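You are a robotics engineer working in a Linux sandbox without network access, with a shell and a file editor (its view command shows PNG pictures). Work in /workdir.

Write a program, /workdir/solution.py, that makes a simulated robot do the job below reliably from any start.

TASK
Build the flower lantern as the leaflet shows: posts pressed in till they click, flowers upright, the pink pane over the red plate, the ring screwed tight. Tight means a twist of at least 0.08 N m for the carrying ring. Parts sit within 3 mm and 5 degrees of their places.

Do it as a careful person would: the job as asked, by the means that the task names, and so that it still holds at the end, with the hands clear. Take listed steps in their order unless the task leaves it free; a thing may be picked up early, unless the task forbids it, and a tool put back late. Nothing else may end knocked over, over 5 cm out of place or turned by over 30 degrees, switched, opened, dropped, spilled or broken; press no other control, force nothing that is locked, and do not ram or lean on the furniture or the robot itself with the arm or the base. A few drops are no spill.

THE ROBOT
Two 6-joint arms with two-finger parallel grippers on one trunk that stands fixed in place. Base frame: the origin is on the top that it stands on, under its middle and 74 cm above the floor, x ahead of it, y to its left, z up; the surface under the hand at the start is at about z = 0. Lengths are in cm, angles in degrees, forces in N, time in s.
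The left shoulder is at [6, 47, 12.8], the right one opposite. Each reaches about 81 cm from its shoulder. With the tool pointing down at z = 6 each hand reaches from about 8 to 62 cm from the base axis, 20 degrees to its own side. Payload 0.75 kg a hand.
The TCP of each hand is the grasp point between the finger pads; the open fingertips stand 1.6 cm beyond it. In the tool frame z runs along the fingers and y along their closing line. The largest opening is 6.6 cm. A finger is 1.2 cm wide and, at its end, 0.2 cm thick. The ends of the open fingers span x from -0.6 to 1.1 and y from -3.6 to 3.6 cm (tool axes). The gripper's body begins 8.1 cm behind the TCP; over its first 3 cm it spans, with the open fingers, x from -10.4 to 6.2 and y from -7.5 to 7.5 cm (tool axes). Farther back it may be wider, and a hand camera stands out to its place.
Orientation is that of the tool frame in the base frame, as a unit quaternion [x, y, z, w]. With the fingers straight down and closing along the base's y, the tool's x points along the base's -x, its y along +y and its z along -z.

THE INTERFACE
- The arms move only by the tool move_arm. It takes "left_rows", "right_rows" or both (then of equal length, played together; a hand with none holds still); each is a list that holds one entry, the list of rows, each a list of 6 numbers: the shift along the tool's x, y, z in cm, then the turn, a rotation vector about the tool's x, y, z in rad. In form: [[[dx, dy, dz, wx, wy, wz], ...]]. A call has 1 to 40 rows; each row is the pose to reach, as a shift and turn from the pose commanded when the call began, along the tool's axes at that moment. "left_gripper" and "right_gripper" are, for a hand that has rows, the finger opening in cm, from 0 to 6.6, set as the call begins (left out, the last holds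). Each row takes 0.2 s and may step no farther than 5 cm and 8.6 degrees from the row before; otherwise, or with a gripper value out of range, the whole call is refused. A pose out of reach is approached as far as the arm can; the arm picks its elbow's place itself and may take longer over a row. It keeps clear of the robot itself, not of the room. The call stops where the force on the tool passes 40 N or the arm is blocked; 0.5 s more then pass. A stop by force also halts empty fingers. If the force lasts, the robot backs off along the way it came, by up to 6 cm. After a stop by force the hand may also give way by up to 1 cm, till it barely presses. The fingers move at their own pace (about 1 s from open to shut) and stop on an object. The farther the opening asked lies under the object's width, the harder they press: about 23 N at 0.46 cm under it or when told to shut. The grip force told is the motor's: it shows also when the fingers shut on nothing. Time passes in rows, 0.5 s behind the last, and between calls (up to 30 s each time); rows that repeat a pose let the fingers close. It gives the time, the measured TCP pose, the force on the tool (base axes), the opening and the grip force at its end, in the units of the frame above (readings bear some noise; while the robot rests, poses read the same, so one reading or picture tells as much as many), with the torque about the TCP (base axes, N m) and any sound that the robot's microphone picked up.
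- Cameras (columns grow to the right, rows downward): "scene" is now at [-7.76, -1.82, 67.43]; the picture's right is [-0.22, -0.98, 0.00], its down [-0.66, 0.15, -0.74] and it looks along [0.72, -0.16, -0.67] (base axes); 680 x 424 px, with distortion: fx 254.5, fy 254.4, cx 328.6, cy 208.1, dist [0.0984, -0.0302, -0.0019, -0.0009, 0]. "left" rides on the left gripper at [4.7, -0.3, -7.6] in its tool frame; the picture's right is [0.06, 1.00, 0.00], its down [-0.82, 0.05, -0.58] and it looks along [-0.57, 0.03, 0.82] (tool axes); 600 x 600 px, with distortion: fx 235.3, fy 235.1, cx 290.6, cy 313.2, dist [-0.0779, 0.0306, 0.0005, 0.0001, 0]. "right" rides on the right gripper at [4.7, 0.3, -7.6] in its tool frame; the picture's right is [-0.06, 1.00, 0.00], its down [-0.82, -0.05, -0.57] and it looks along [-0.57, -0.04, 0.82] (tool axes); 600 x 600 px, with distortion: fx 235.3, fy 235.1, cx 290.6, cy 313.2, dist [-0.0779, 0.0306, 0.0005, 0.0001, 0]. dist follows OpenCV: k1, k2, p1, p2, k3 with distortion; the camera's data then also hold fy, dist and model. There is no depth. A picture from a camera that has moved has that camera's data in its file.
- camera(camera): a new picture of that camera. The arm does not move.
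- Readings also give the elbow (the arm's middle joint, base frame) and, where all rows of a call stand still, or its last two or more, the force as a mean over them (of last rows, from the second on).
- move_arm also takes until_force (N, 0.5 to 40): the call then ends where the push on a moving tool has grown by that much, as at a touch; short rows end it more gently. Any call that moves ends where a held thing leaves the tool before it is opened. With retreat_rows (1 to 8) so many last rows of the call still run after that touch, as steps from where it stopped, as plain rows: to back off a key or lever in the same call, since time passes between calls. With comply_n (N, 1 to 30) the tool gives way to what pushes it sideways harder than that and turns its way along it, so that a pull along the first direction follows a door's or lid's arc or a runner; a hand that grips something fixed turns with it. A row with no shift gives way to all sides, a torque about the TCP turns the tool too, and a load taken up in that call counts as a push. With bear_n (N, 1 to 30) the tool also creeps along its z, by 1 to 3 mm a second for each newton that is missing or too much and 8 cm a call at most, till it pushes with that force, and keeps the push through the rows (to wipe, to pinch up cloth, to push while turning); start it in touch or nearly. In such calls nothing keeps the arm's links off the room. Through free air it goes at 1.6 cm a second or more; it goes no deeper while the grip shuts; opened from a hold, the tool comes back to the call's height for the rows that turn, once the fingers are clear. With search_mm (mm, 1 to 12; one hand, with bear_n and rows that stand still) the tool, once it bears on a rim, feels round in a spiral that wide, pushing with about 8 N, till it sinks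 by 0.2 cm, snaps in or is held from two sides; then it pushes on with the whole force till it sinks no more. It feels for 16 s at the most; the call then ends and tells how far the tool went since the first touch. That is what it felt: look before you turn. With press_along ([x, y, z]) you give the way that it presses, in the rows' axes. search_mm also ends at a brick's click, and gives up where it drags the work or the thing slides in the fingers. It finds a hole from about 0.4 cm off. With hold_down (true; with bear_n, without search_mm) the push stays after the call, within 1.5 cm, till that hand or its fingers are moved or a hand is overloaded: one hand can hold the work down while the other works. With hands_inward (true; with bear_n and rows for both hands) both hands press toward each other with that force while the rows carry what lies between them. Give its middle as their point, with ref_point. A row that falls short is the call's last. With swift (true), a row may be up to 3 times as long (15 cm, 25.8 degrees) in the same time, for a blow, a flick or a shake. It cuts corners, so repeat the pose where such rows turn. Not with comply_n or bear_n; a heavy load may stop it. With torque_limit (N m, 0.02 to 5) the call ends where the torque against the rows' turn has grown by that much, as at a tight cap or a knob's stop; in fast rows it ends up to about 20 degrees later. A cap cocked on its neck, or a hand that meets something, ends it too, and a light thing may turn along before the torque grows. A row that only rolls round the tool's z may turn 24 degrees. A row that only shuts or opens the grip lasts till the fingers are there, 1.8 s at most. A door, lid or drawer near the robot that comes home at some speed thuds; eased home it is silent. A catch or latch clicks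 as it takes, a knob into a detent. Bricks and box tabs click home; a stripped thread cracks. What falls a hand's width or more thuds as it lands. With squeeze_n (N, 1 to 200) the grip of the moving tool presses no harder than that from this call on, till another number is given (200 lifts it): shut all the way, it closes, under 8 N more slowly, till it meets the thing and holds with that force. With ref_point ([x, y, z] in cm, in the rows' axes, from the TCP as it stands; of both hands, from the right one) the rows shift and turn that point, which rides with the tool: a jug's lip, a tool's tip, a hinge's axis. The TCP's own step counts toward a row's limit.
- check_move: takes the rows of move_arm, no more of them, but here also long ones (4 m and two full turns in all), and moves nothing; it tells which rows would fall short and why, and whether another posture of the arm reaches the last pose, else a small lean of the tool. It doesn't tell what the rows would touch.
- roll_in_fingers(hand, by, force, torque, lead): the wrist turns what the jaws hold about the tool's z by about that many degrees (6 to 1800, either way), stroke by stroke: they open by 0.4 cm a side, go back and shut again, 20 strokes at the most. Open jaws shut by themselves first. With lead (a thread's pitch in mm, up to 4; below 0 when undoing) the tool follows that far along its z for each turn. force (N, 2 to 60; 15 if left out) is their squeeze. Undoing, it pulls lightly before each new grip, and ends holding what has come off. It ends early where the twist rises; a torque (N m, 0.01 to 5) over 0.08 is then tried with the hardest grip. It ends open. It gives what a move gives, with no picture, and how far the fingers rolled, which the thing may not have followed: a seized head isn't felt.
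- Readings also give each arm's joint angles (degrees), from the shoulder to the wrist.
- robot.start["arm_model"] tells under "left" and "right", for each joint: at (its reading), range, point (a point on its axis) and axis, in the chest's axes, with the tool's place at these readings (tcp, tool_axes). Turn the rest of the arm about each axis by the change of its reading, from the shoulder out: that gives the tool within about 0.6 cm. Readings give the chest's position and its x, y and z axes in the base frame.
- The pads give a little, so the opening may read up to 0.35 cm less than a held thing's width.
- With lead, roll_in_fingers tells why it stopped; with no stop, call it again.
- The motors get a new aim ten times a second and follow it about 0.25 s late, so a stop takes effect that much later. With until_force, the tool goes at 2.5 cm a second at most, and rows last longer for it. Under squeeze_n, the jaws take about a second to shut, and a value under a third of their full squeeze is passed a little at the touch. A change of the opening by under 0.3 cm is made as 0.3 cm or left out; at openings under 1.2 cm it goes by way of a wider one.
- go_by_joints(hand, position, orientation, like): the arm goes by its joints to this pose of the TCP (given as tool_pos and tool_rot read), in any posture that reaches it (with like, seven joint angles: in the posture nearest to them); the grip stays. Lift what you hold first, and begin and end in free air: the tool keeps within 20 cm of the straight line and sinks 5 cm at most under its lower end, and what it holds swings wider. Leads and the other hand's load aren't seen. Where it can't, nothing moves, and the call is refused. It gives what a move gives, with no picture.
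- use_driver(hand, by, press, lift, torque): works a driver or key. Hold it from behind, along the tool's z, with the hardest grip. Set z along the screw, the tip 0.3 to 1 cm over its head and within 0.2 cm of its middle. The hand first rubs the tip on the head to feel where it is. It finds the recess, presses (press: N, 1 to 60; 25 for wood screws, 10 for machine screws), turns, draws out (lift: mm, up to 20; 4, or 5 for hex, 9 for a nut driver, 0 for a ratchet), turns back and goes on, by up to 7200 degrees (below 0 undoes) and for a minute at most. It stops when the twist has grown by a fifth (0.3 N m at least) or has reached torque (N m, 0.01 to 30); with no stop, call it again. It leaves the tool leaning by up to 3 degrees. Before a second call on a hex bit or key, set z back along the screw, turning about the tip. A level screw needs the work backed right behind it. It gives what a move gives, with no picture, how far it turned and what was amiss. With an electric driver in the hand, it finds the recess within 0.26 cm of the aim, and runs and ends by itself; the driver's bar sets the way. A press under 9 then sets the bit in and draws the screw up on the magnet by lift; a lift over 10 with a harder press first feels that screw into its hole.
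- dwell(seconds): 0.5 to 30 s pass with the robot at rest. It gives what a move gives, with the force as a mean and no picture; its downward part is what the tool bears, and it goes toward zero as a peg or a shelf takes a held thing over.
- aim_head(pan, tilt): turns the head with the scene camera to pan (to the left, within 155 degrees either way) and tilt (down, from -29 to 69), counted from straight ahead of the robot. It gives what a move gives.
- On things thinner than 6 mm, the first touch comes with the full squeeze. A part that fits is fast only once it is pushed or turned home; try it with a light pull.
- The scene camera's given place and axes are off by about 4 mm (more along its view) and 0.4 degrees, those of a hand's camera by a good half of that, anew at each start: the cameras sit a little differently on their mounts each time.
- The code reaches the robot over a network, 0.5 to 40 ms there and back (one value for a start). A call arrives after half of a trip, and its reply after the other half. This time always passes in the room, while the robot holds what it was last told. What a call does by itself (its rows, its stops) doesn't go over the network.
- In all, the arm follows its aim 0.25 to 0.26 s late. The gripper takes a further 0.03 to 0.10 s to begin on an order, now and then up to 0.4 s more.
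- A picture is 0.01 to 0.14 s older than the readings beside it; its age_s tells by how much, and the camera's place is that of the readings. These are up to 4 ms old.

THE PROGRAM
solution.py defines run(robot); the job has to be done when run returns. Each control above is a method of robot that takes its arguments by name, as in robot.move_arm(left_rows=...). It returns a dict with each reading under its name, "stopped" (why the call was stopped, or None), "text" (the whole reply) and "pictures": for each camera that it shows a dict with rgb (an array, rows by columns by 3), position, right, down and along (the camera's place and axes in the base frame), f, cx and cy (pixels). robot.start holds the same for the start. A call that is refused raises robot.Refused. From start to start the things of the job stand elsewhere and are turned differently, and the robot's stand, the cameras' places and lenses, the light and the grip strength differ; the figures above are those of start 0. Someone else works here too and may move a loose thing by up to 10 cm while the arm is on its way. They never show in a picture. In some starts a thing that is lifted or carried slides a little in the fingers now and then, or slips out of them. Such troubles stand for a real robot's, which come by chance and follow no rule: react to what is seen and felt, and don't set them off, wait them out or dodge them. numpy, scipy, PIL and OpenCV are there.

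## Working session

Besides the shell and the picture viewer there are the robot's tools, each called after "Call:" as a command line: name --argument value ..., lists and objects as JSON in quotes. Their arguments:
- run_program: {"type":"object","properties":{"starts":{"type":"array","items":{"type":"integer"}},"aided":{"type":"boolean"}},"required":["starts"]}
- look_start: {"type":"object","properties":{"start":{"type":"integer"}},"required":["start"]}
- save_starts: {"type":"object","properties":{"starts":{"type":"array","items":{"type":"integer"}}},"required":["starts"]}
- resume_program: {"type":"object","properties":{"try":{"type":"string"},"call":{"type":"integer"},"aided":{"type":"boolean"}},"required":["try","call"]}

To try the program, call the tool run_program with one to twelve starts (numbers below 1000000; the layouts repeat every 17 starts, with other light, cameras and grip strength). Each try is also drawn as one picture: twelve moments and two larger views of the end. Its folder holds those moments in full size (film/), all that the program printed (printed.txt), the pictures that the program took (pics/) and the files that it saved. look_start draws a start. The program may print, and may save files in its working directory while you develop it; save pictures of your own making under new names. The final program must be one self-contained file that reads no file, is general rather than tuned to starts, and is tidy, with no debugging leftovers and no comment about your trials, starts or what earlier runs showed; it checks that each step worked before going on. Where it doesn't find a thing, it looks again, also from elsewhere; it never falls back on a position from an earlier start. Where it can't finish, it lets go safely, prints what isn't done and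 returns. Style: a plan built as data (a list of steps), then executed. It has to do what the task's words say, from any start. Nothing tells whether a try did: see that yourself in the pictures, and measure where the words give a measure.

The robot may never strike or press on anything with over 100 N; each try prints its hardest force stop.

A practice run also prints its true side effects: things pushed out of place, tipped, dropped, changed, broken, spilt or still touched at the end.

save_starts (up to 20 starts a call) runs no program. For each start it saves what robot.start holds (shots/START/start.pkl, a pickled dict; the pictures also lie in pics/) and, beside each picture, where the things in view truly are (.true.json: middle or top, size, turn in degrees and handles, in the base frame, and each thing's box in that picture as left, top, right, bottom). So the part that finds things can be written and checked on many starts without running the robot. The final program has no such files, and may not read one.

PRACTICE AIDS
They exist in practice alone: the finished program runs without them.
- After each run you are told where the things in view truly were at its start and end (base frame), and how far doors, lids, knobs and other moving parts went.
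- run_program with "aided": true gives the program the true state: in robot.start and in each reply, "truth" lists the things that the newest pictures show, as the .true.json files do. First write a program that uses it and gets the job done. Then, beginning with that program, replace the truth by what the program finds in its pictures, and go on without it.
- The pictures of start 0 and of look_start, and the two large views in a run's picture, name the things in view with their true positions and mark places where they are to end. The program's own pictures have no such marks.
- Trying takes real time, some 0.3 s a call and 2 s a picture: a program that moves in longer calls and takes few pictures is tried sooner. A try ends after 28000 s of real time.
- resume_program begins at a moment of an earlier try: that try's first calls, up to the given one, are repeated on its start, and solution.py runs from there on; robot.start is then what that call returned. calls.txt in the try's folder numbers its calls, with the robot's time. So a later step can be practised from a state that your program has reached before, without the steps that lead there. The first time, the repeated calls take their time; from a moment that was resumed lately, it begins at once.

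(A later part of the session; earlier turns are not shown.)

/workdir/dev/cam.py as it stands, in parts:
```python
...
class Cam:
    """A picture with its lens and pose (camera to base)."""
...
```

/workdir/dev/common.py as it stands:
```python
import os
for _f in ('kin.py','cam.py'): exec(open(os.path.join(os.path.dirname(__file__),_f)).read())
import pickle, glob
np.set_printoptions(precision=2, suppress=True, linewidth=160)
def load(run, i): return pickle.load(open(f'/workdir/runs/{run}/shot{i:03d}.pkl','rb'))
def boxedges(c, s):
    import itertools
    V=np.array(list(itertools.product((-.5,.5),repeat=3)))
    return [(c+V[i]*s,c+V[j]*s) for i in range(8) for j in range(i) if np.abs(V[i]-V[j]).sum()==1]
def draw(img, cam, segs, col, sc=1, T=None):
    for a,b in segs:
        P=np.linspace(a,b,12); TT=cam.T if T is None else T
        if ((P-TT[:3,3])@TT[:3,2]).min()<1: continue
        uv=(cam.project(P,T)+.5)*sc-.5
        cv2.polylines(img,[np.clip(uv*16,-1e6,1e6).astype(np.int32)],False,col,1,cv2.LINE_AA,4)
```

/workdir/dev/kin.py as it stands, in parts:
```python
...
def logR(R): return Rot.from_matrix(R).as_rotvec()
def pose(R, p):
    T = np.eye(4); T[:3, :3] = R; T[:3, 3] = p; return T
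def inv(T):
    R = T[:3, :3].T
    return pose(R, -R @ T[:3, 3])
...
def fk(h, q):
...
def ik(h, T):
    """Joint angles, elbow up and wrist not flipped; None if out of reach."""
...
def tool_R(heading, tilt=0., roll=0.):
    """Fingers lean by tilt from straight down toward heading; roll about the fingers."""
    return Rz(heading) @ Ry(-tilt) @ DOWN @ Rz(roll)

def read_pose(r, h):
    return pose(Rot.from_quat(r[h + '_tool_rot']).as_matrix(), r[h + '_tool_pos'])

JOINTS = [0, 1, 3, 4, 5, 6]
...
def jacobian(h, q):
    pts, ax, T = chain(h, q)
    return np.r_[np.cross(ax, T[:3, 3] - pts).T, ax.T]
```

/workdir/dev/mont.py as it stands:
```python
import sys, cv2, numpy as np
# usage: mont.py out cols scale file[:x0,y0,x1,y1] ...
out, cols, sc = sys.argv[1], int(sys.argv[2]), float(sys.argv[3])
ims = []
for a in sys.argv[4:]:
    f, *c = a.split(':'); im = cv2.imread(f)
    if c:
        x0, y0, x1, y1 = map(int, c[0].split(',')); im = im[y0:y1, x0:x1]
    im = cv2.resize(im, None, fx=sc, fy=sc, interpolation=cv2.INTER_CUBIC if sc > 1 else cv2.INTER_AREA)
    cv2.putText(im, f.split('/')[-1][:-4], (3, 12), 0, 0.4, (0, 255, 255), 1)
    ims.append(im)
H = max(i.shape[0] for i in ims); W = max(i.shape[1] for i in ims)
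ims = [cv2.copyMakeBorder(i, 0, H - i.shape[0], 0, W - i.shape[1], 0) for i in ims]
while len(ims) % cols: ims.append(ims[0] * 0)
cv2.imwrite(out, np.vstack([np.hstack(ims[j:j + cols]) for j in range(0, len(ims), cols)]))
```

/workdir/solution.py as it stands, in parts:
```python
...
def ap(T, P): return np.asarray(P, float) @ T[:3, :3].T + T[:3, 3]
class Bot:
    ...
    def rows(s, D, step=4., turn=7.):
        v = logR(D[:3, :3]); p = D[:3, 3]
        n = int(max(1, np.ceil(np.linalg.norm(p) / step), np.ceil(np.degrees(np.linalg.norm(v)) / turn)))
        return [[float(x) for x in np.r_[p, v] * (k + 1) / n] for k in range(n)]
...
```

Call:
resume_program --try "010_start0" --call 44 --aided true

```text
start 0: the program crashed; ended at 129 s after 65 calls; force stops 0; side effects: ln post1 is still touched; picture: runs/011_start0/film.png
truly, at the start (base frame, cm): lantern base middle [42.7, -1.8, 1.2], turned 169.0 degrees; blue flower pane middle [41.5, 21.2, 6.5], turned 86.0 degrees; yellow flower pane middle [54.3, 20.4, 6.5], turned 86.0 degrees; green flower pane middle [35.1, 21.6, 6.5], turned 86.0 degrees; pink flower pane middle [47.9, 20.8, 6.5], turned 86.0 degrees; lantern roof middle [49.1, -38.2, 4.3], turned 85.0 degrees; grooved corner post middle [37.5, -43.0, 7.5], turned 86.0 degrees; grooved corner post middle [37.9, -37.4, 7.5], turned 86.0 degrees; grooved corner post middle [38.4, -31.9, 7.5], turned 86.0 degrees; grooved corner post middle [38.8, -26.3, 7.5], turned 86.0 degrees; carrying ring middle [39.6, 33.3, 3.1], turned 86.0 degrees; post rack board middle [47.1, -35.3, 1.2], turned 86.0 degrees; flower lantern leaflet middle [17.5, -8.7, 13.3], turned 90.0 degrees; pane rack board middle [45.2, 26.0, 1.4], turned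 86.0 degrees
truly, at the end (base frame, cm): lantern base middle [40.6, -11.5, 1.2], turned 90.0 degrees; flameless votive light middle [40.6, -11.6, 3.5], turned 105.0 degrees; blue flower pane middle [41.5, 21.2, 6.5], turned 86.0 degrees; green flower pane middle [35.1, 21.6, 6.5], turned 86.0 degrees; pink flower pane middle [47.9, 20.8, 6.5], turned 86.0 degrees; lantern roof middle [49.1, -38.2, 4.3], turned 85.0 degrees; grooved corner post middle [37.5, -43.0, 7.5], turned 86.0 degrees; grooved corner post middle [38.0, -37.4, 20.1], turned 86.0 degrees; grooved corner post middle [28.4, -19.7, 0.9], turned -180.0 degrees; grooved corner post middle [38.8, -16.0, 3.3], turned 88.0 degrees; carrying ring middle [39.6, 33.3, 3.1], turned 86.0 degrees; pane rack board middle [45.2, 26.0, 1.4], turned 86.0 degrees; post rack board middle [47.1, -35.3, 1.2], turned 86.0 degrees; flower lantern leaflet middle [17.5, -8.7, 13.3], turned 90.0 degrees
.3, 3.3] 91.0 90 [2.4, 4.2]
--- post 1
fine [ 38.4  -32.05  16.06] [-0.   -0.15  0.06] [ 0.18 -0.31  0.01] F [8.9, 5.0, 1.3] gap 3.51 0.0  
fine [ 38.34 -31.73  12.53] [-0.06  0.17  0.03] [ 0.33 -0.05  0.42] F [8.9, 6.2, -0.6] gap 3.51 0.2  
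shut [ 38.35 -31.84  12.56] F [8.2, 4.8, 0.1] gap 1.74 23.2  
fine [ 35.99 -16.1   15.18] [0.09 0.1  0.38] [ 0.73 -0.55 -0.38] F [0.9, -0.7, 22.0] gap 1.7 22.9  
    post [35.9, -16.1, 10.5] 90.0 1 [4.2, 16.9]
fine [ 36.   -16.02  14.09] [-0.19  0.18 -0.21] [-0.31  0.5   0.43] F [-5.4, -6.1, 14.6] gap 1.74 22.9  
    post [35.9, -16.0, 10.5] 90.0 1 [4.2, 16.9]
search [ 36.16 -15.6   13.52] F [-1.4, -2.0, 13.9] gap 1.74 23.1  
]
    post [36.0, -15.7, 10.5] 90.0 3 [4.1, 17.0]
['stopped', 'text', 'clock', 'left_tool_pos', 'left_tool_rot', 'left_contact_force', 'left_mean force', 'left_wrist_torque', 'left_finger_gap', 'left_finger_force', 'left_joint angles', 'left_elbow', 'right_tool_pos', 'right_tool_rot', 'right_contact_force', 'right_mean force', 'right_wrist_torque', 'right_finger_gap', 'right_finger_force', 'right_joint angles', 'right_elbow', "right joints allow a turn about the tool's z of", 'the right tool went since the first touch', 'chest position', 'chest axes', 'head pan, tilt', 'truth', 'pictures']
   truth lantern base [40.6, -11.5, 1.2] 90.0 0 [0.0, 2.4] [13.6, 13.8, 2.4]
open [ 36.18 -15.62  13.54] F [0.0, 0.0, 1.8] gap 3.55 0.0  
    post [35.8, -16.4, 10.5] 90.0 3 [4.2, 16.9]
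    post [35.8, -16.4, 10.5] 91.0 2 [4.2, 16.9]
--- post 2
fine [ 37.77 -37.36  16.09] [-0.13  0.04  0.09] [ 0.37 -0.11  0.49] F [9.0, 3.4, 1.0] gap 3.55 0.0  
fine [ 37.94 -37.45  12.72] [ 0.04 -0.05  0.22] [-0.22 -0.09 -0.46] F [2.4, -1.2, -6.1] gap 3.55 0.1  
shut [ 37.96 -37.44  12.79] F [3.8, 0.7, 0.3] gap 1.74 23.1  
Traceback (most recent call last):
  File "solution.py", line 211, in run
    R.go(up(G, 13 if k else 6)); fine(R, up(G, 2.2), step=1.5); t = held(b)
    ~~~~^^^^^^^^^^^^^^^^^^^^^^^
  File "solution.py", line 163, in go
    for i in range(0, len(p), 30): r = s.play(p[i:i + 30], **kw)
                                       ~~~~~~^^^^^^^^^^^^^^^^^^^
  File "solution.py", line 147, in play
    d = q - last; last = q
        ~~^~~~~~
TypeError: unsupported operand type(s) for -: 'NoneType' and 'float'
```

```bash
cd /workdir; head -40 runs/011_start0/printed.txt | cut -c1-250; python dev/mont.py v/a.png 4 0.75 $(ls runs/011_start0/pics/*_right.png runs/011_start0/pics/*_left.png | grep -v 000_ | tail -4 | sed 's/$/:0,0,600,420/')
```

```text
--- post 0
fine [ 38.8  -26.32  15.99] [-0.   -0.02 -0.01] [ 0.19 -0.48 -0.12] F [9.3, 7.3, 1.0] gap 3.48 0.1  
fine [ 38.91 -26.41  12.41] [ 0.11 -0.11 -0.09] [-0.57  0.27 -0.66] F [-5.9, -6.5, -0.4] gap 3.48 0.2  
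shut [ 38.96 -26.33  12.42] F [-3.1, -2.6, 0.8] gap 1.74 23.0  
fine [ 45.26 -16.23  14.63] [-0.04 -0.03 -0.17] [-0.27  0.16  0.29] F [13.5, 11.0, 1.1] gap 1.74 23.2  
    post [45.0, -16.2, 9.4] 90.0 0 [3.1, 15.8]
fine [ 45.68 -16.24  14.48] [ 0.12 -0.01  0.18] [ 0.   -0.3  -0.01] F [-10.0, -7.8, -2.0] gap 1.74 23.0  
    post [45.5, -16.2, 9.3] 90.0 1 [2.9, 15.6]
z 1.0 [ 45.75 -16.19  13.93] F [5.7, 5.5, 12.1] gap 1.74 23.3  
]
    post [45.5, -16.2, 8.8] 90.0 0 [2.4, 15.1]
z 0.4 [ 45.83 -16.2   13.91] F [-3.4, -1.5, 13.6] gap 1.74 23.3  
]
    post [45.6, -16.2, 8.8] 90.0 1 [2.4, 15.1]
z 0.0 [ 45.72 -16.2   12.45] F [-3.1, -3.3, 19.3] gap 1.74 22.9  
]
    post [45.4, -16.2, 8.7] 90.0 0 [2.4, 15.1]
z -0.4 [ 45.62 -16.21  12.46] F [6.2, 4.1, 16.1] gap 1.7 23.1  
]
    post [45.4, -16.2, 8.7] 90.0 1 [2.4, 15.1]
z -0.8 [ 45.43 -16.19  11.47] F [1.5, 1.5, 21.9] gap 1.74 22.7  
]
    post [45.2, -16.2, 8.7] 90.0 3 [2.3, 15.1]
['stopped', 'text', 'clock', 'left_tool_pos', 'left_tool_rot', 'left_contact_force', 'left_wrist_torque', 'left_finger_gap', 'left_finger_force', 'left_joint angles', 'left_elbow', 'right_tool_pos', 'right_tool_rot', 'right_contact_force', 'right_wri
   truth lantern base [40.6, -11.5, 1.2] 90.0 0 [0.0, 2.4] [13.6, 13.8, 2.4]
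open [ 44.78 -16.6    9.18] F [-1.7, -1.5, 1.8] gap 3.51 0.1  
    post [38.8, -16.3, 3.3] 91.0 90 [2.4, 4.2]
    post [38.8, -16.3, 3.3] 91.0 90 [2.4, 4.2]
--- post 1
fine [ 38.4  -32.05  16.06] [-0.   -0.15  0.06] [ 0.18 -0.31  0.01] F [8.9, 5.0, 1.3] gap 3.51 0.0  
fine [ 38.34 -31.73  12.53] [-0.06  0.17  0.03] [ 0.33 -0.05  0.42] F [8.9, 6.2, -0.6] gap 3.51 0.2  
shut [ 38.35 -31.84  12.56] F [8.2, 4.8, 0.1] gap 1.74 23.2  
fine [ 35.99 -16.1   15.18] [0.09 0.1  0.38] [ 0.73 -0.55 -0.38] F [0.9, -0.7, 22.0] gap 1.7 22.9  
    post [35.9, -16.1, 10.5] 90.0 1 [4.2, 16.9]
fine [ 36.   -16.02  14.09] [-0.19  0.18 -0.21] [-0.31  0.5   0.43] F [-5.4, -6.1, 14.6] gap 1.74 22.9  
    post [35.9, -16.0, 10.5] 90.0 1 [4.2, 16.9]
search [ 36.16 -15.6   13.52] F [-1.4, -2.0, 13.9] gap 1.74 23.1  
]
    post [36.0, -15.7, 10.5] 90.0 3 [4.1, 17.0]
['stopped', 'text', 'clock', 'left_tool_pos', 'left_tool_rot', 'left_contact_force', 'left_mean force', 'left_wrist_torque', 'left_finger_gap', 'left_finger_force', 'left_joint angles', 'left_elbow', 'right_tool_pos', 'right_tool_rot', 'right_contact
```

View /workdir/v/a.png

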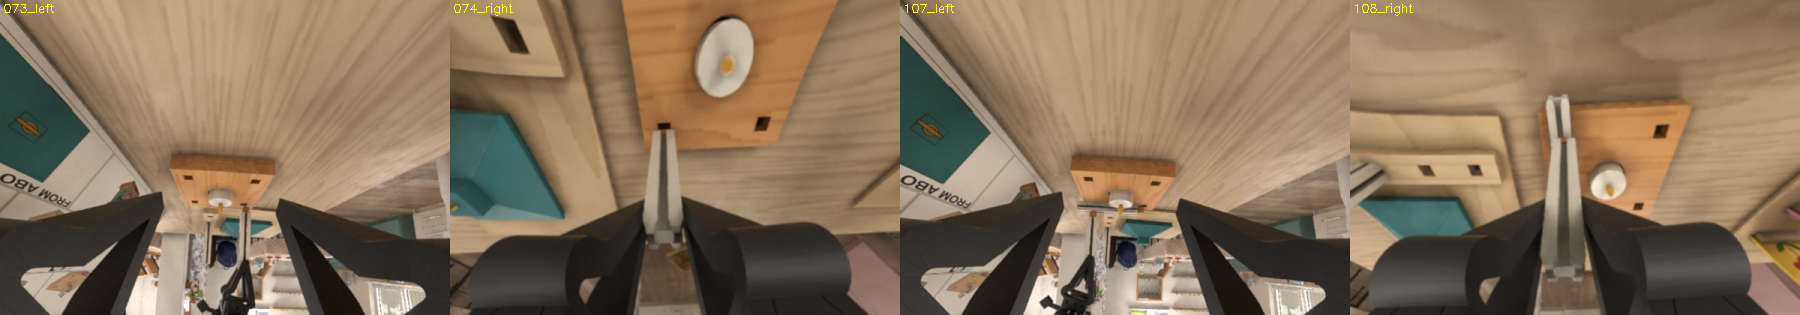

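```bash
cd /workdir/dev; cat > e9.py <<'EOF'
class Cmd:
    def __init__(s, robot, h, T):
        s.robot = robot; s.h = h; s.log = []
        s.r = robot.go_by_joints(hand=h, position=[float(x) for x in T[:3, 3]], orientation=[float(x) for x in Rot.from_matrix(T[:3, :3]).as_quat()])
        s.c = ik(h, T); s.show('gbj')
    def play(s, path, tag='', **kw):
        base = inv(fk(s.h, s.c)); rows = []
        for q in path:
            D = base @ fk(s.h, q); rows.append([float(x) for x in np.r_[D[:3, 3], logR(D[:3, :3])]])
        s.r = s.robot.move_arm(**{s.h + '_rows': [rows]}, **kw); s.c = np.array(path[-1]); s.show(tag)
    def show(s, tag):
        h = s.h; T = read_pose(s.r, h); q = ik(h, T); W = np.r_[np.array(s.r[h + '_contact_force']) / 100, s.r[h + '_wrist_torque']]
        tau = jacobian(h, q).T @ W; C = fk(h, s.c); tip = tool_R(0, 15).T @ [0, 0, -11.3]
        print('%-8s' % tag, 'c-q', (s.c - q)[JOINTS], 'tau', tau, 'tcp', T[:3, 3] - C[:3, 3], 'tip', ap(T, tip) - ap(C, tip))
        s.log.append((tag, s.c.copy(), q, tau)); pickle.dump(s.log, open('log.pkl', 'wb'))
import pickle
def run(robot):
    np.set_printoptions(precision=2, suppress=True, linewidth=200, sign=' ', floatmode='fixed')
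    T = pose(tool_R(0, 15), (45, -16, 16))
    A = Cmd(robot, 'right', T); q0 = A.c.copy()
    off = np.array([1, -2.5, 0, -2, 1.2, 1.2, 1.2])
    rng = np.random.default_rng(0)
    for n in (1, 3, 8):
        for k in range(5):
            q = q0 + rng.normal(0, .15, 7) * (np.arange(7) != 2)
            A.play([q + off] * 3 + [q + off * (1 - (i + 1) / n) for i in range(n)], 'n%d' % n)
    A.play([q] * 10, 'wait'); A.play([q] * 10, 'wait')
    for k in range(12):
        q = q - off * .04; A.play([q], 'creep')
    for k in range(5):
        q = q0 + rng.normal(0, .15, 7) * (np.arange(7) != 2)
        amp = np.array([.3, 1.3, 0, .9, .45, .5, .5])
        A.play([q + amp * (1 - i / 14) * (-1) ** i for i in range(15) for j in range(2)], 'dither')
    for k in range(5):
        q = q0 + rng.normal(0, .15, 7) * (np.arange(7) != 2)
        A.play([q - off] * 3 + [q - off * (1 - (i + 1) / 3) for i in range(3)], 'rev')
    print(A.r['text'])
EOF
cat kin.py e9.py > ../solution.py
```

```text
(no output)
```

Call:
run_program --starts '[0]' --aided true

```text
start 0: the program crashed; ended at 1 s after 1 calls; force stops 0; side effects: none; picture: runs/012_start0/film.png
truly, at the start (base frame, cm): lantern base middle [42.7, -1.8, 1.2], turned 169.0 degrees; blue flower pane middle [41.5, 21.2, 6.5], turned 86.0 degrees; yellow flower pane middle [54.3, 20.4, 6.5], turned 86.0 degrees; green flower pane middle [35.1, 21.6, 6.5], turned 86.0 degrees; pink flower pane middle [47.9, 20.8, 6.5], turned 86.0 degrees; lantern roof middle [49.1, -38.2, 4.3], turned 85.0 degrees; grooved corner post middle [37.5, -43.0, 7.5], turned 86.0 degrees; grooved corner post middle [37.9, -37.4, 7.5], turned 86.0 degrees; grooved corner post middle [38.4, -31.9, 7.5], turned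 86.0 degrees; grooved corner post middle [38.8, -26.3, 7.5], turned 86.0 degrees; carrying ring middle [39.6, 33.3, 3.1], turned 86.0 degrees; post rack board middle [47.1, -35.3, 1.2], turned 86.0 degrees; flower lantern leaflet middle [17.5, -8.7, 13.3], turned 90.0 degrees; pane rack board middle [45.2, 26.0, 1.4], turned 86.0 degrees
truly, at the end (base frame, cm): lantern base middle [42.7, -1.8, 1.2], turned 169.0 degrees; blue flower pane middle [41.5, 21.2, 6.5], turned 86.0 degrees; yellow flower pane middle [54.3, 20.4, 6.5], turned 86.0 degrees; green flower pane middle [35.1, 21.6, 6.5], turned 86.0 degrees; pink flower pane middle [47.9, 20.8, 6.5], turned 86.0 degrees; lantern roof middle [49.1, -38.2, 4.3], turned 85.0 degrees; grooved corner post middle [37.5, -43.0, 7.5], turned 86.0 degrees; grooved corner post middle [37.9, -37.4, 7.5], turned 86.0 degrees; grooved corner post middle [38.4, -31.9, 7.5], turned 86.0 degrees; grooved corner post middle [38.8, -26.3, 7.5], turned 86.0 degrees; carrying ring middle [39.6, 33.3, 3.1], turned 86.0 degrees; post rack board middle [47.1, -35.3, 1.2], turned 86.0 degrees; flower lantern leaflet middle [17.5, -8.7, 13.3], turned 90.0 degrees; pane rack board middle [45.2, 26.0, 1.4], turned 86.0 degrees
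Traceback (most recent call last):
  File "solution.py", line 81, in run
    A = Cmd(robot, 'right', T); q0 = A.c.copy()
  File "solution.py", line 66, in __init__
    s.c = ik(h, T); s.show('gbj')
                    ~~~~~~^^^^^^^
  File "solution.py", line 75, in show
    print('%-8s' % tag, 'c-q', (s.c - q)[JOINTS], 'tau', tau, 'tcp', T[:3, 3] - C[:3, 3], 'tip', ap(T, tip) - ap(C, tip))
                                                                                                 ^^
NameError: name 'ap' is not defined. Did you mean: 'np'?
```

```bash
cd /workdir; head -42 $(ls -d runs/* | tail -1)/printed.txt
```

```text
Traceback (most recent call last):
  File "solution.py", line 81, in run
    A = Cmd(robot, 'right', T); q0 = A.c.copy()
  File "solution.py", line 66, in __init__
    s.c = ik(h, T); s.show('gbj')
                    ~~~~~~^^^^^^^
  File "solution.py", line 75, in show
    print('%-8s' % tag, 'c-q', (s.c - q)[JOINTS], 'tau', tau, 'tcp', T[:3, 3] - C[:3, 3], 'tip', ap(T, tip) - ap(C, tip))
                                                                                                 ^^
NameError: name 'ap' is not defined. Did you mean: 'np'?
```

```bash
cd /workdir/dev; cat kin.py cam.py e9.py > ../solution.py
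```

```text
(no output)
```

Call:
run_program --starts '[0]' --aided true

```text
start 0: the program ran to its end; ended at 86 s after 40 calls; force stops 0; side effects: none; picture: runs/013_start0/film.png
truly, at the start (base frame, cm): lantern base middle [42.7, -1.8, 1.2], turned 169.0 degrees; blue flower pane middle [41.5, 21.2, 6.5], turned 86.0 degrees; yellow flower pane middle [54.3, 20.4, 6.5], turned 86.0 degrees; green flower pane middle [35.1, 21.6, 6.5], turned 86.0 degrees; pink flower pane middle [47.9, 20.8, 6.5], turned 86.0 degrees; lantern roof middle [49.1, -38.2, 4.3], turned 85.0 degrees; grooved corner post middle [37.5, -43.0, 7.5], turned 86.0 degrees; grooved corner post middle [37.9, -37.4, 7.5], turned 86.0 degrees; grooved corner post middle [38.4, -31.9, 7.5], turned 86.0 degrees; grooved corner post middle [38.8, -26.3, 7.5], turned 86.0 degrees; carrying ring middle [39.6, 33.3, 3.1], turned 86.0 degrees; post rack board middle [47.1, -35.3, 1.2], turned 86.0 degrees; flower lantern leaflet middle [17.5, -8.7, 13.3], turned 90.0 degrees; pane rack board middle [45.2, 26.0, 1.4], turned 86.0 degrees
truly, at the end (base frame, cm): lantern base middle [42.7, -1.8, 1.2], turned 169.0 degrees; blue flower pane middle [41.5, 21.2, 6.5], turned 86.0 degrees; yellow flower pane middle [54.3, 20.4, 6.5], turned 86.0 degrees; green flower pane middle [35.1, 21.6, 6.5], turned 86.0 degrees; pink flower pane middle [47.9, 20.8, 6.5], turned 86.0 degrees; lantern roof middle [49.1, -38.2, 4.3], turned 85.0 degrees; grooved corner post middle [37.5, -43.0, 7.5], turned 86.0 degrees; grooved corner post middle [37.9, -37.4, 7.5], turned 86.0 degrees; grooved corner post middle [38.4, -31.9, 7.5], turned 86.0 degrees; grooved corner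 post middle [38.8, -26.3, 7.5], turned 86.0 degrees; carrying ring middle [39.6, 33.3, 3.1], turned 86.0 degrees; post rack board middle [47.1, -35.3, 1.2], turned 86.0 degrees; flower lantern leaflet middle [17.5, -8.7, 13.3], turned 90.0 degrees; pane rack board middle [45.2, 26.0, 1.4], turned 86.0 degrees
  c-q [-0.17 -0.39 -0.16 -0.30 -0.23 -0.01] tau [ 0.22 -0.91  0.64  0.24  0.88  0.05] tcp [-0.25  0.09 -0.46] tip [-0.40  0.04 -0.45]
creep    c-q [-0.16 -0.31 -0.13 -0.35 -0.20 -0.02] tau [-0.15 -1.20 -0.16  0.02  0.65  0.05] tcp [-0.24  0.11 -0.37] tip [-0.38  0.08 -0.37]
dither   c-q [-0.06 -1.34 -0.07 -0.13 -0.46  0.13] tau [ 0.45  0.26 -0.76  0.04 -0.62 -0.01] tcp [-0.15 -0.01 -1.24] tip [-0.43 -0.25 -1.24]
dither   c-q [ 0.06 -1.18 -0.19 -0.10 -0.29 -0.04] tau [-0.79 -0.08 -0.18 -0.22 -0.09 -0.00] tcp [-0.08 -0.11 -1.16] tip [-0.33 -0.31 -1.16]
dither   c-q [ 0.05 -1.18 -0.33 -0.10 -0.31 -0.04] tau [-0.49  0.19 -0.47 -0.20 -0.24  0.03] tcp [-0.13 -0.14 -1.24] tip [-0.41 -0.37 -1.23]
dither   c-q [ 0.03 -0.98 -0.11 -0.08 -0.57 -0.09] tau [-0.48  0.66  2.11  0.14  1.29  0.02] tcp [-0.14 -0.14 -0.95] tip [-0.39 -0.34 -0.95]
dither   c-q [ 0.07 -1.16 -0.09 -0.12 -0.44  0.11] tau [ 0.07  0.06 -1.25 -0.21 -0.82 -0.05] tcp [-0.09 -0.12 -1.09] tip [-0.35 -0.33 -1.09]
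rev      c-q [ 0.15 -2.12 -0.50  0.10 -0.08  0.14] tau [-0.32  3.05  1.09 -0.09 -0.72 -0.02] tcp [-0.01 -0.24 -2.12] tip [-0.39 -0.62 -2.11]
rev      c-q [ 0.08 -2.13 -0.46 -0.11 -0.33  0.20] tau [-0.11  2.54  0.45 -0.06 -0.98 -0.02] tcp [-0.13 -0.18 -2.14] tip [-0.57 -0.56 -2.13]
rev      c-q [ 0.25 -1.98 -0.76 -0.00  0.05  0.60] tau [ 0.19  3.25  1.25  0.13 -0.70 -0.07] tcp [-0.02 -0.31 -2.16] tip [-0.41 -0.70 -2.15]
rev      c-q [ 0.29 -2.20 -0.41  0.02 -0.26  0.23] tau [ 0.03  1.94 -0.33 -0.06 -1.20 -0.04] tcp [ 0.03 -0.33 -2.15] tip [-0.38 -0.72 -2.13]
rev      c-q [ 0.18 -2.16 -0.41  0.05 -0.22  0.17] tau [-0.11  2.60  1.01  0.01 -0.61 -0.03] tcp [-0.01 -0.25 -2.11] tip [-0.41 -0.64 -2.10]
clock: 85.8
left_tool_pos: [34.59, 6.34, 21.79]
left_tool_rot: [0.003, 1.0, 0.005, -0.006]
left_contact_force: [0.1, -0.5, -0.2]
left_wrist_torque: [0.01, -0.01, -0.04]
left_finger_gap: 6.59
left_finger_force: 0.0
left_joint angles: [54.8, 31.4, 0.0, 46.2, 0.3, 103.2, 54.4]
left_elbow: [17.91, 30.09, 35.29]
right_tool_pos: [44.81, -16.06, 13.75]
right_tool_rot: [-0.003, 0.994, -0.017, 0.111]
right_contact_force: [2.1, 1.2, -5.8]
right_wrist_torque: [0.15, -0.26, 0.07]
right_finger_gap: 6.59
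right_finger_force: 0.0
right_joint angles: [42.5, 22.8, 0.0, 76.6, -10.4, 72.7, 44.5]
right_elbow: [18.61, -35.4, 38.09]
right joints allow a turn about the tool's z of: [130.0, -220.0]
chest position: [-0.01, -0.01, 12.81]
chest axes: [[1.0, 0.0, 0.0], [0.0, 1.0, 0.0], [0.0, 0.0, 1.0]]
head pan, tilt: [-12.5, 42.2]
```

```bash
cd /workdir; head -40 $(ls -d runs/* | tail -1)/printed.txt
```

```text
gbj      c-q [ 0.01 -0.22 -0.84 -0.45 -0.35  0.39] tau [-0.64  0.52  3.43  0.16  2.63  0.07] tcp [-0.42 -0.21 -0.73] tip [-0.68 -0.35 -0.73]
n1       c-q [-0.27  0.11 -1.03  0.02  0.34 -0.68] tau [ 0.15 -1.85 -1.31  0.08  0.00  0.07] tcp [-0.37 -0.03 -0.49] tip [-0.45 -0.07 -0.49]
n1       c-q [-0.26 -0.13 -0.26 -0.30 -0.27 -0.28] tau [-0.10 -2.00 -1.48 -0.05 -0.07  0.05] tcp [-0.35  0.12 -0.30] tip [-0.48  0.08 -0.30]
n1       c-q [-0.23 -0.37  0.20 -0.11 -0.56 -0.31] tau [ 0.43 -2.18 -1.67  0.16 -0.17  0.04] tcp [-0.21  0.11 -0.25] tip [-0.33  0.05 -0.25]
n1       c-q [-0.29  0.06 -0.50 -0.17 -0.18 -0.63] tau [-0.27 -2.05 -1.49 -0.16 -0.01  0.03] tcp [-0.39  0.05 -0.26] tip [-0.50  0.02 -0.26]
n1       c-q [ 0.01 -0.19 -0.10 -0.41 -0.31  0.20] tau [ 0.17 -1.96 -1.32  0.04  0.07  0.02] tcp [-0.18 -0.01 -0.27] tip [-0.32 -0.04 -0.26]
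n3       c-q [-0.12  0.02 -0.61 -0.30  0.21 -0.39] tau [ 0.29 -1.72 -1.35  0.10 -0.12  0.06] tcp [-0.27  0.04 -0.34] tip [-0.36  0.05 -0.34]
n3       c-q [-0.37 -0.02 -0.44 -0.17 -0.01 -0.58] tau [-0.07 -1.97 -1.32  0.01  0.08  0.09] tcp [-0.37  0.17 -0.28] tip [-0.46  0.16 -0.28]
n3       c-q [-0.02  0.01 -0.58 -0.32  0.27  0.07] tau [ 0.30 -1.90 -1.29  0.08 -0.00  0.01] tcp [-0.19 -0.01 -0.33] tip [-0.28 -0.00 -0.33]
n3       c-q [ 0.04 -0.05 -0.37 -0.58 -0.14  0.19] tau [ 0.09 -1.34 -0.57  0.03  0.26  0.04] tcp [-0.26 -0.02 -0.30] tip [-0.41 -0.02 -0.30]
n3       c-q [-0.11 -0.31 -0.01 -0.26 -0.06  0.04] tau [-0.28 -1.84 -1.17 -0.16 -0.03  0.02] tcp [-0.12  0.13 -0.29] tip [-0.21  0.11 -0.29]
n8       c-q [-0.10 -0.25 -0.09 -0.23 -0.25 -0.24] tau [-0.10 -1.95 -1.60 -0.02 -0.16  0.08] tcp [-0.18  0.04 -0.30] tip [-0.30  0.01 -0.30]
n8       c-q [-0.19 -0.08 -0.57 -0.22  0.04 -0.42] tau [ 0.14 -1.79 -1.57  0.01 -0.21  0.06] tcp [-0.31  0.04 -0.42] tip [-0.43  0.01 -0.42]
n8       c-q [-0.11 -0.35  0.05 -0.13 -0.35 -0.07] tau [-0.15 -0.81 -0.12  0.08  0.21  0.08] tcp [-0.14  0.05 -0.30] tip [-0.25 -0.01 -0.29]
n8       c-q [-0.28 -0.54  0.02  0.10 -0.15 -0.16] tau [-0.05 -0.84  0.31  0.10  0.56  0.01] tcp [-0.14  0.15 -0.46] tip [-0.22  0.05 -0.46]
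n8       c-q [-0.23 -0.11 -0.43 -0.03  0.09 -0.07] tau [ 0.26 -2.32 -1.61  0.03 -0.01  0.02] tcp [-0.23  0.07 -0.35] tip [-0.30  0.02 -0.35]
wait     c-q [-0.19 -0.13 -0.55 -0.11  0.15 -0.04] tau [-0.10 -1.68 -0.98 -0.01  0.18  0.05] tcp [-0.25  0.05 -0.44] tip [-0.34 -0.00 -0.44]
wait     c-q [-0.19 -0.15 -0.63 -0.02  0.16 -0.07] tau [ 0.10 -1.25 -0.65  0.06  0.20  0.03] tcp [-0.25  0.01 -0.49] tip [-0.34 -0.06 -0.49]
creep    c-q [-0.23 -0.06 -0.62 -0.07  0.36 -0.15] tau [-0.03 -1.86 -1.30 -0.02  0.04  0.03] tcp [-0.23  0.10 -0.40] tip [-0.29  0.07 -0.40]
creep    c-q [-0.10 -0.36 -0.56 -0.13 -0.03  0.08] tau [-0.54  0.78  3.18 -0.02  1.99  0.01] tcp [-0.25 -0.05 -0.65] tip [-0.41 -0.16 -0.65]
creep    c-q [-0.08 -0.33 -0.43 -0.27 -0.13  0.13] tau [-0.31  0.07  2.45 -0.02  1.84 -0.01] tcp [-0.25 -0.02 -0.56] tip [-0.42 -0.11 -0.56]
creep    c-q [-0.08 -0.51 -0.29 -0.24 -0.21  0.09] tau [-0.65  0.23  2.65 -0.02  1.90  0.01] tcp [-0.22 -0.01 -0.64] tip [-0.39 -0.11 -0.63]
creep    c-q [-0.06 -0.35 -0.29 -0.28 -0.07  0.07] tau [ 0.22 -1.23 -1.06 -0.01 -0.08  0.05] tcp [-0.19  0.03 -0.49] tip [-0.33 -0.03 -0.49]
creep    c-q [ 0.00 -0.54 -0.11 -0.36 -0.23  0.24] tau [-0.29 -0.05  2.01  0.15  1.42  0.05] tcp [-0.15  0.01 -0.56] tip [-0.33 -0.06 -0.56]
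creep    c-q [-0.01 -0.50 -0.12 -0.30 -0.36  0.08] tau [-0.39 -0.52  0.40  0.02  0.62  0.05] tcp [-0.19 -0.03 -0.54] tip [-0.37 -0.12 -0.54]
creep    c-q [-0.05 -0.44 -0.01 -0.35 -0.41  0.03] tau [ 0.12 -1.65 -0.93  0.04  0.25 -0.00] tcp [-0.20  0.02 -0.43] tip [-0.37 -0.04 -0.42]
creep    c-q [-0.14 -0.36 -0.28 -0.29 -0.01 -0.05] tau [ 0.11 -1.75 -1.64  0.02 -0.28  0.06] tcp [-0.22  0.09 -0.49] tip [-0.35  0.05 -0.49]
creep    c-q [-0.15 -0.48 -0.20 -0.25 -0.23  0.03] tau [-0.32  0.00  1.76  0.12  1.18  0.01] tcp [-0.24  0.06 -0.55] tip [-0.41 -0.03 -0.55]
creep    c-q [-0.17 -0.39 -0.16 -0.30 -0.23 -0.01] tau [ 0.22 -0.91  0.64  0.24  0.88  0.05] tcp [-0.25  0.09 -0.46] tip [-0.40  0.04 -0.45]
creep    c-q [-0.16 -0.31 -0.13 -0.35 -0.20 -0.02] tau [-0.15 -1.20 -0.16  0.02  0.65  0.05] tcp [-0.24  0.11 -0.37] tip [-0.38  0.08 -0.37]
dither   c-q [-0.06 -1.34 -0.07 -0.13 -0.46  0.13] tau [ 0.45  0.26 -0.76  0.04 -0.62 -0.01] tcp [-0.15 -0.01 -1.24] tip [-0.43 -0.25 -1.24]
dither   c-q [ 0.06 -1.18 -0.19 -0.10 -0.29 -0.04] tau [-0.79 -0.08 -0.18 -0.22 -0.09 -0.00] tcp [-0.08 -0.11 -1.16] tip [-0.33 -0.31 -1.16]
dither   c-q [ 0.05 -1.18 -0.33 -0.10 -0.31 -0.04] tau [-0.49  0.19 -0.47 -0.20 -0.24  0.03] tcp [-0.13 -0.14 -1.24] tip [-0.41 -0.37 -1.23]
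dither   c-q [ 0.03 -0.98 -0.11 -0.08 -0.57 -0.09] tau [-0.48  0.66  2.11  0.14  1.29  0.02] tcp [-0.14 -0.14 -0.95] tip [-0.39 -0.34 -0.95]
dither   c-q [ 0.07 -1.16 -0.09 -0.12 -0.44  0.11] tau [ 0.07  0.06 -1.25 -0.21 -0.82 -0.05] tcp [-0.09 -0.12 -1.09] tip [-0.35 -0.33 -1.09]
rev      c-q [ 0.15 -2.12 -0.50  0.10 -0.08  0.14] tau [-0.32  3.05  1.09 -0.09 -0.72 -0.02] tcp [-0.01 -0.24 -2.12] tip [-0.39 -0.62 -2.11]
rev      c-q [ 0.08 -2.13 -0.46 -0.11 -0.33  0.20] tau [-0.11  2.54  0.45 -0.06 -0.98 -0.02] tcp [-0.13 -0.18 -2.14] tip [-0.57 -0.56 -2.13]
rev      c-q [ 0.25 -1.98 -0.76 -0.00  0.05  0.60] tau [ 0.19  3.25  1.25  0.13 -0.70 -0.07] tcp [-0.02 -0.31 -2.16] tip [-0.41 -0.70 -2.15]
rev      c-q [ 0.29 -2.20 -0.41  0.02 -0.26  0.23] tau [ 0.03  1.94 -0.33 -0.06 -1.20 -0.04] tcp [ 0.03 -0.33 -2.15] tip [-0.38 -0.72 -2.13]
rev      c-q [ 0.18 -2.16 -0.41  0.05 -0.22  0.17] tau [-0.11  2.60  1.01  0.01 -0.61 -0.03] tcp [-0.01 -0.25 -2.11] tip [-0.41 -0.64 -2.10]
```

```bash
cd /workdir/dev; cat > t.py <<'EOF'
from common import *
np.set_printoptions(precision=3, suppress=True, linewidth=200, sign=' ', floatmode='fixed')
for run in ['005_start0','005_start2']:
  for h in ('left','right'):
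    A=[];B=[];C=[]
    for f in sorted(glob.glob(f'/workdir/runs/{run}/shot*.pkl')):
        s=pickle.load(open(f,'rb'))
        if s['cam']!=h: continue
        r=s['read']; T=read_pose(r,h); F=fk(h,np.array(r[h+'_joint angles'])); c=Cam(s['pic']).T
        v=lambda D:np.r_[D[:3,3],np.degrees(logR(D[:3,:3]))]
        A.append(v(inv(F)@T)); B.append(inv(T)@c); C.append(inv(F)@c)
    print(run,h,len(A))
    print(' fk vs read', np.mean(A,0), np.std(A,0))
    print(' read vs cam', np.std([v(b@inv(B[0])) for b in B],0))
    print(' fk vs cam', np.std([v(b@inv(C[0])) for b in C],0))
print(s['pic']['position'],s['pic']['right'],r['right_tool_pos'],r['right_tool_rot'],r['right_joint angles'])
EOF
python t.py
```

```text
005_start0 left 27
 fk vs read [ 0.008  0.003 -0.057  0.020 -0.047 -0.034] [ 0.033  0.029  0.033  0.039  0.050  0.059]
 read vs cam [ 0.039  0.043  0.016  0.050  0.049  0.058]
 fk vs cam [ 0.061  0.056  0.032  0.044  0.039  0.043]
005_start0 right 27
 fk vs read [ 0.013 -0.008 -0.051 -0.007 -0.043  0.047] [ 0.026  0.032  0.032  0.061  0.043  0.067]
 read vs cam [ 0.075  0.036  0.024  0.033  0.052  0.047]
 fk vs cam [ 0.077  0.045  0.033  0.052  0.044  0.046]
005_start2 left 27
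 fk vs read [ 0.014  0.019 -0.059 -0.010 -0.062 -0.062] [ 0.022  0.036  0.030  0.063  0.053  0.078]
 read vs cam [ 0.018  0.029  0.017  0.052  0.051  0.064]
 fk vs cam [ 0.022  0.036  0.032  0.051  0.047  0.053]
005_start2 right 27
 fk vs read [ 0.013  0.003 -0.060  0.006 -0.057  0.055] [ 0.025  0.033  0.036  0.066  0.056  0.065]
 read vs cam [ 0.064  0.028  0.025  0.046  0.054  0.056]
 fk vs cam [ 0.064  0.044  0.036  0.050  0.056  0.044]
[ 35.270 -15.030  24.510] [-0.676  0.722  0.150] [39.44, -9.82, 18.72] [-0.381, 0.911, 0.118, 0.109] [45.0, 16.7, 0.0, 77.5, 8.2, 69.3, -2.2]
```

```bash
cd /workdir/dev; cat > t.py <<'EOF'
from common import *
np.set_printoptions(precision=2, suppress=True, linewidth=200, sign=' ', floatmode='fixed')
log=pickle.load(open('/workdir/runs/013_start0/log.pkl','rb'))
C0=fk('right',log[0][1])
for tag,c,q,tau in log:
    C=fk('right',c);T=fk('right',q)
    print('%-7s'%tag,C[:3,3]-C0[:3,3],np.degrees(logR(C[:3,:3]@C0[:3,:3].T)),'err',T[:3,3]-C[:3,3],np.degrees(logR(T[:3,:3]@C[:3,:3].T)))
EOF
python t.py
```

```text
gbj     [ 0.00  0.00  0.00] [ 0.00  0.00  0.00] err [-0.42 -0.21 -0.73] [-0.73  1.33  0.25]
n1      [-0.01 -0.02  0.01] [-0.04 -0.02 -0.17] err [-0.37 -0.03 -0.49] [-0.24  0.43 -0.33]
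n1      [ 0.03  0.20  0.17] [ 0.37 -0.39  0.24] err [-0.35  0.12 -0.30] [-0.16  0.69 -0.09]
n1      [ 0.06 -0.14  0.11] [ 0.04  0.04 -0.20] err [-0.21  0.11 -0.25] [-0.34  0.60 -0.18]
n1      [-0.13  0.13  0.01] [ 0.03 -0.04  0.36] err [-0.39  0.05 -0.26] [-0.14  0.57 -0.37]
n1      [ 0.03 -0.06 -0.01] [-0.07  0.04 -0.11] err [-0.18 -0.01 -0.27] [-0.16  0.71  0.08]
n3      [-0.07  0.10  0.01] [ 0.34  0.03 -0.16] err [-0.27  0.04 -0.34] [ 0.06  0.49 -0.25]
n3      [-0.21  0.13 -0.11] [-0.02  0.41 -0.14] err [-0.37  0.17 -0.28] [-0.05  0.46 -0.22]
n3      [-0.08  0.21 -0.04] [ 0.18 -0.03  0.16] err [-0.19 -0.01 -0.33] [ 0.01  0.44  0.09]
n3      [ 0.06  0.10 -0.02] [ 0.14 -0.16 -0.15] err [-0.26 -0.02 -0.30] [-0.01  0.80  0.05]
n3      [-0.10 -0.09 -0.20] [-0.20  0.41  0.20] err [-0.12  0.13 -0.29] [-0.07  0.45  0.11]
n8      [ 0.01  0.15 -0.04] [ 0.30  0.05  0.11] err [-0.18  0.04 -0.30] [-0.17  0.59 -0.20]
n8      [-0.05  0.08 -0.01] [-0.10 -0.08  0.32] err [-0.31  0.04 -0.42] [-0.15  0.60 -0.24]
n8      [ 0.01 -0.27 -0.20] [-0.46  0.32 -0.18] err [-0.14  0.05 -0.30] [-0.32  0.55 -0.04]
n8      [-0.18  0.18  0.02] [ 0.09  0.10  0.30] err [-0.14  0.15 -0.46] [-0.49  0.42  0.11]
n8      [ 0.10 -0.15  0.11] [ 0.17 -0.18 -0.30] err [-0.23  0.07 -0.35] [-0.26  0.36  0.17]
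wait    [ 0.10 -0.15  0.11] [ 0.17 -0.18 -0.30] err [-0.25  0.05 -0.44] [-0.26  0.47  0.17]
wait    [ 0.10 -0.15  0.11] [ 0.17 -0.18 -0.30] err [-0.25  0.01 -0.49] [-0.38  0.47  0.15]
creep   [ 0.12 -0.20 -0.02] [ 0.03 -0.11 -0.27] err [-0.23  0.10 -0.40] [-0.13  0.29  0.15]
creep   [ 0.15 -0.24 -0.15] [-0.11 -0.04 -0.25] err [-0.25 -0.05 -0.65] [-0.57  0.79  0.16]
creep   [ 0.17 -0.29 -0.28] [-0.24  0.02 -0.23] err [-0.25 -0.02 -0.56] [-0.44  0.84  0.14]
creep   [ 0.20 -0.33 -0.40] [-0.38  0.09 -0.21] err [-0.22 -0.01 -0.64] [-0.53  0.90  0.09]
creep   [ 0.22 -0.38 -0.53] [-0.51  0.16 -0.19] err [-0.19  0.03 -0.49] [-0.28  0.71  0.08]
creep   [ 0.24 -0.42 -0.66] [-0.65  0.23 -0.17] err [-0.15  0.01 -0.56] [-0.39  0.88  0.14]
creep   [ 0.27 -0.47 -0.79] [-0.79  0.29 -0.15] err [-0.19 -0.03 -0.54] [-0.46  0.93 -0.02]
creep   [ 0.29 -0.51 -0.91] [-0.92  0.36 -0.12] err [-0.20  0.02 -0.43] [-0.33  0.86 -0.05]
creep   [ 0.31 -0.56 -1.04] [-1.06  0.43 -0.10] err [-0.22  0.09 -0.49] [-0.21  0.68  0.04]
creep   [ 0.33 -0.61 -1.17] [-1.19  0.50 -0.08] err [-0.24  0.06 -0.55] [-0.43  0.83  0.09]
creep   [ 0.35 -0.65 -1.29] [-1.33  0.57 -0.05] err [-0.25  0.09 -0.46] [-0.29  0.77  0.07]
creep   [ 0.37 -0.70 -1.42] [-1.46  0.64 -0.03] err [-0.24  0.11 -0.37] [-0.16  0.70  0.04]
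dither  [ 0.21 -0.01  0.29] [ 0.41 -0.35 -0.20] err [-0.15 -0.01 -1.24] [-1.20  1.46  0.10]
dither  [-0.03  0.05  0.02] [ 0.17  0.16 -0.18] err [-0.08 -0.11 -1.16] [-1.05  1.29 -0.17]
dither  [-0.04  0.07 -0.09] [-0.26 -0.06  0.32] err [-0.13 -0.14 -1.24] [-1.15  1.39 -0.16]
dither  [ 0.19 -0.15  0.06] [-0.05 -0.16 -0.25] err [-0.14 -0.14 -0.95] [-1.04  1.27 -0.24]
dither  [-0.12  0.21 -0.11] [ 0.27  0.02  0.06] err [-0.09 -0.12 -1.09] [-1.09  1.31 -0.05]
rev     [-0.04  0.05 -0.09] [-0.08  0.08  0.33] err [-0.01 -0.24 -2.12] [-1.93  1.93 -0.02]
rev     [ 0.04  0.03  0.14] [ 0.19 -0.20  0.08] err [-0.13 -0.18 -2.14] [-1.94  2.22  0.04]
rev     [ 0.12  0.04  0.24] [ 0.30 -0.55  0.01] err [-0.02 -0.31 -2.16] [-1.96  2.00  0.34]
rev     [-0.06 -0.11 -0.09] [-0.20  0.15  0.17] err [ 0.03 -0.33 -2.15] [-2.00  2.11 -0.11]
rev     [-0.18  0.19 -0.14] [-0.01  0.24  0.13] err [-0.01 -0.25 -2.11] [-1.97  2.02 -0.04]
```

```bash
cd /workdir/dev; python - <<'EOF'
s=open('e9.py').read()
s=s[:s.index('def run(robot)')]
s=s.replace("print('%-8s' % tag, 'c-q', (s.c - q)[JOINTS], 'tau', tau, 'tcp', T[:3, 3] - C[:3, 3], 'tip', ap(T, tip) - ap(C, tip))","print('%-8s' % tag, 'c-q', (s.c - q)[JOINTS], 'c-j', (s.c - s.r[h + '_joint angles'])[JOINTS], 'tcp', T[:3, 3] - C[:3, 3], 'tip', ap(T, tip) - ap(C, tip))")
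s+='''def run(robot):
    np.set_printoptions(precision=2, suppress=True, linewidth=200, sign=' ', floatmode='fixed')
    T = pose(tool_R(0, 15), (45, -16, 16))
    A = Cmd(robot, 'right', T); q0 = A.c.copy()
    off = np.array([1, -2.5, 0, -2, 1.2, 1.2, 1.2]); n = 3
    for k in range(8):
        q = q0
        A.play([q + off] * 3 + [q + off * (1 - (i + 1) / n) for i in range(n)], 'same')
    for k in range(8):
        q = ik('right', pose(T[:3, :3], T[:3, 3] + [.03 * k, 0, 0]))
        A.play([q + off] * 3 + [q + off * (1 - (i + 1) / n) for i in range(n)], 'dx')
    for k in range(6):
        q = q0
        A.play([q + off] * 3 + [q + off * (1 - (i + 1) / n) for i in range(n)] + [q] * 5, 'hold')
    for k in range(4): A.play([q], 'still')
    for k in range(16):
        q = ik('right', pose(T[:3, :3], T[:3, 3] + [.05 * k, 0, 0])); A.play([q], 'stepx')
'''
open('e10.py','w').write(s)
EOF
cat kin.py cam.py e10.py > ../solution.py
```

```text
(no output)
```

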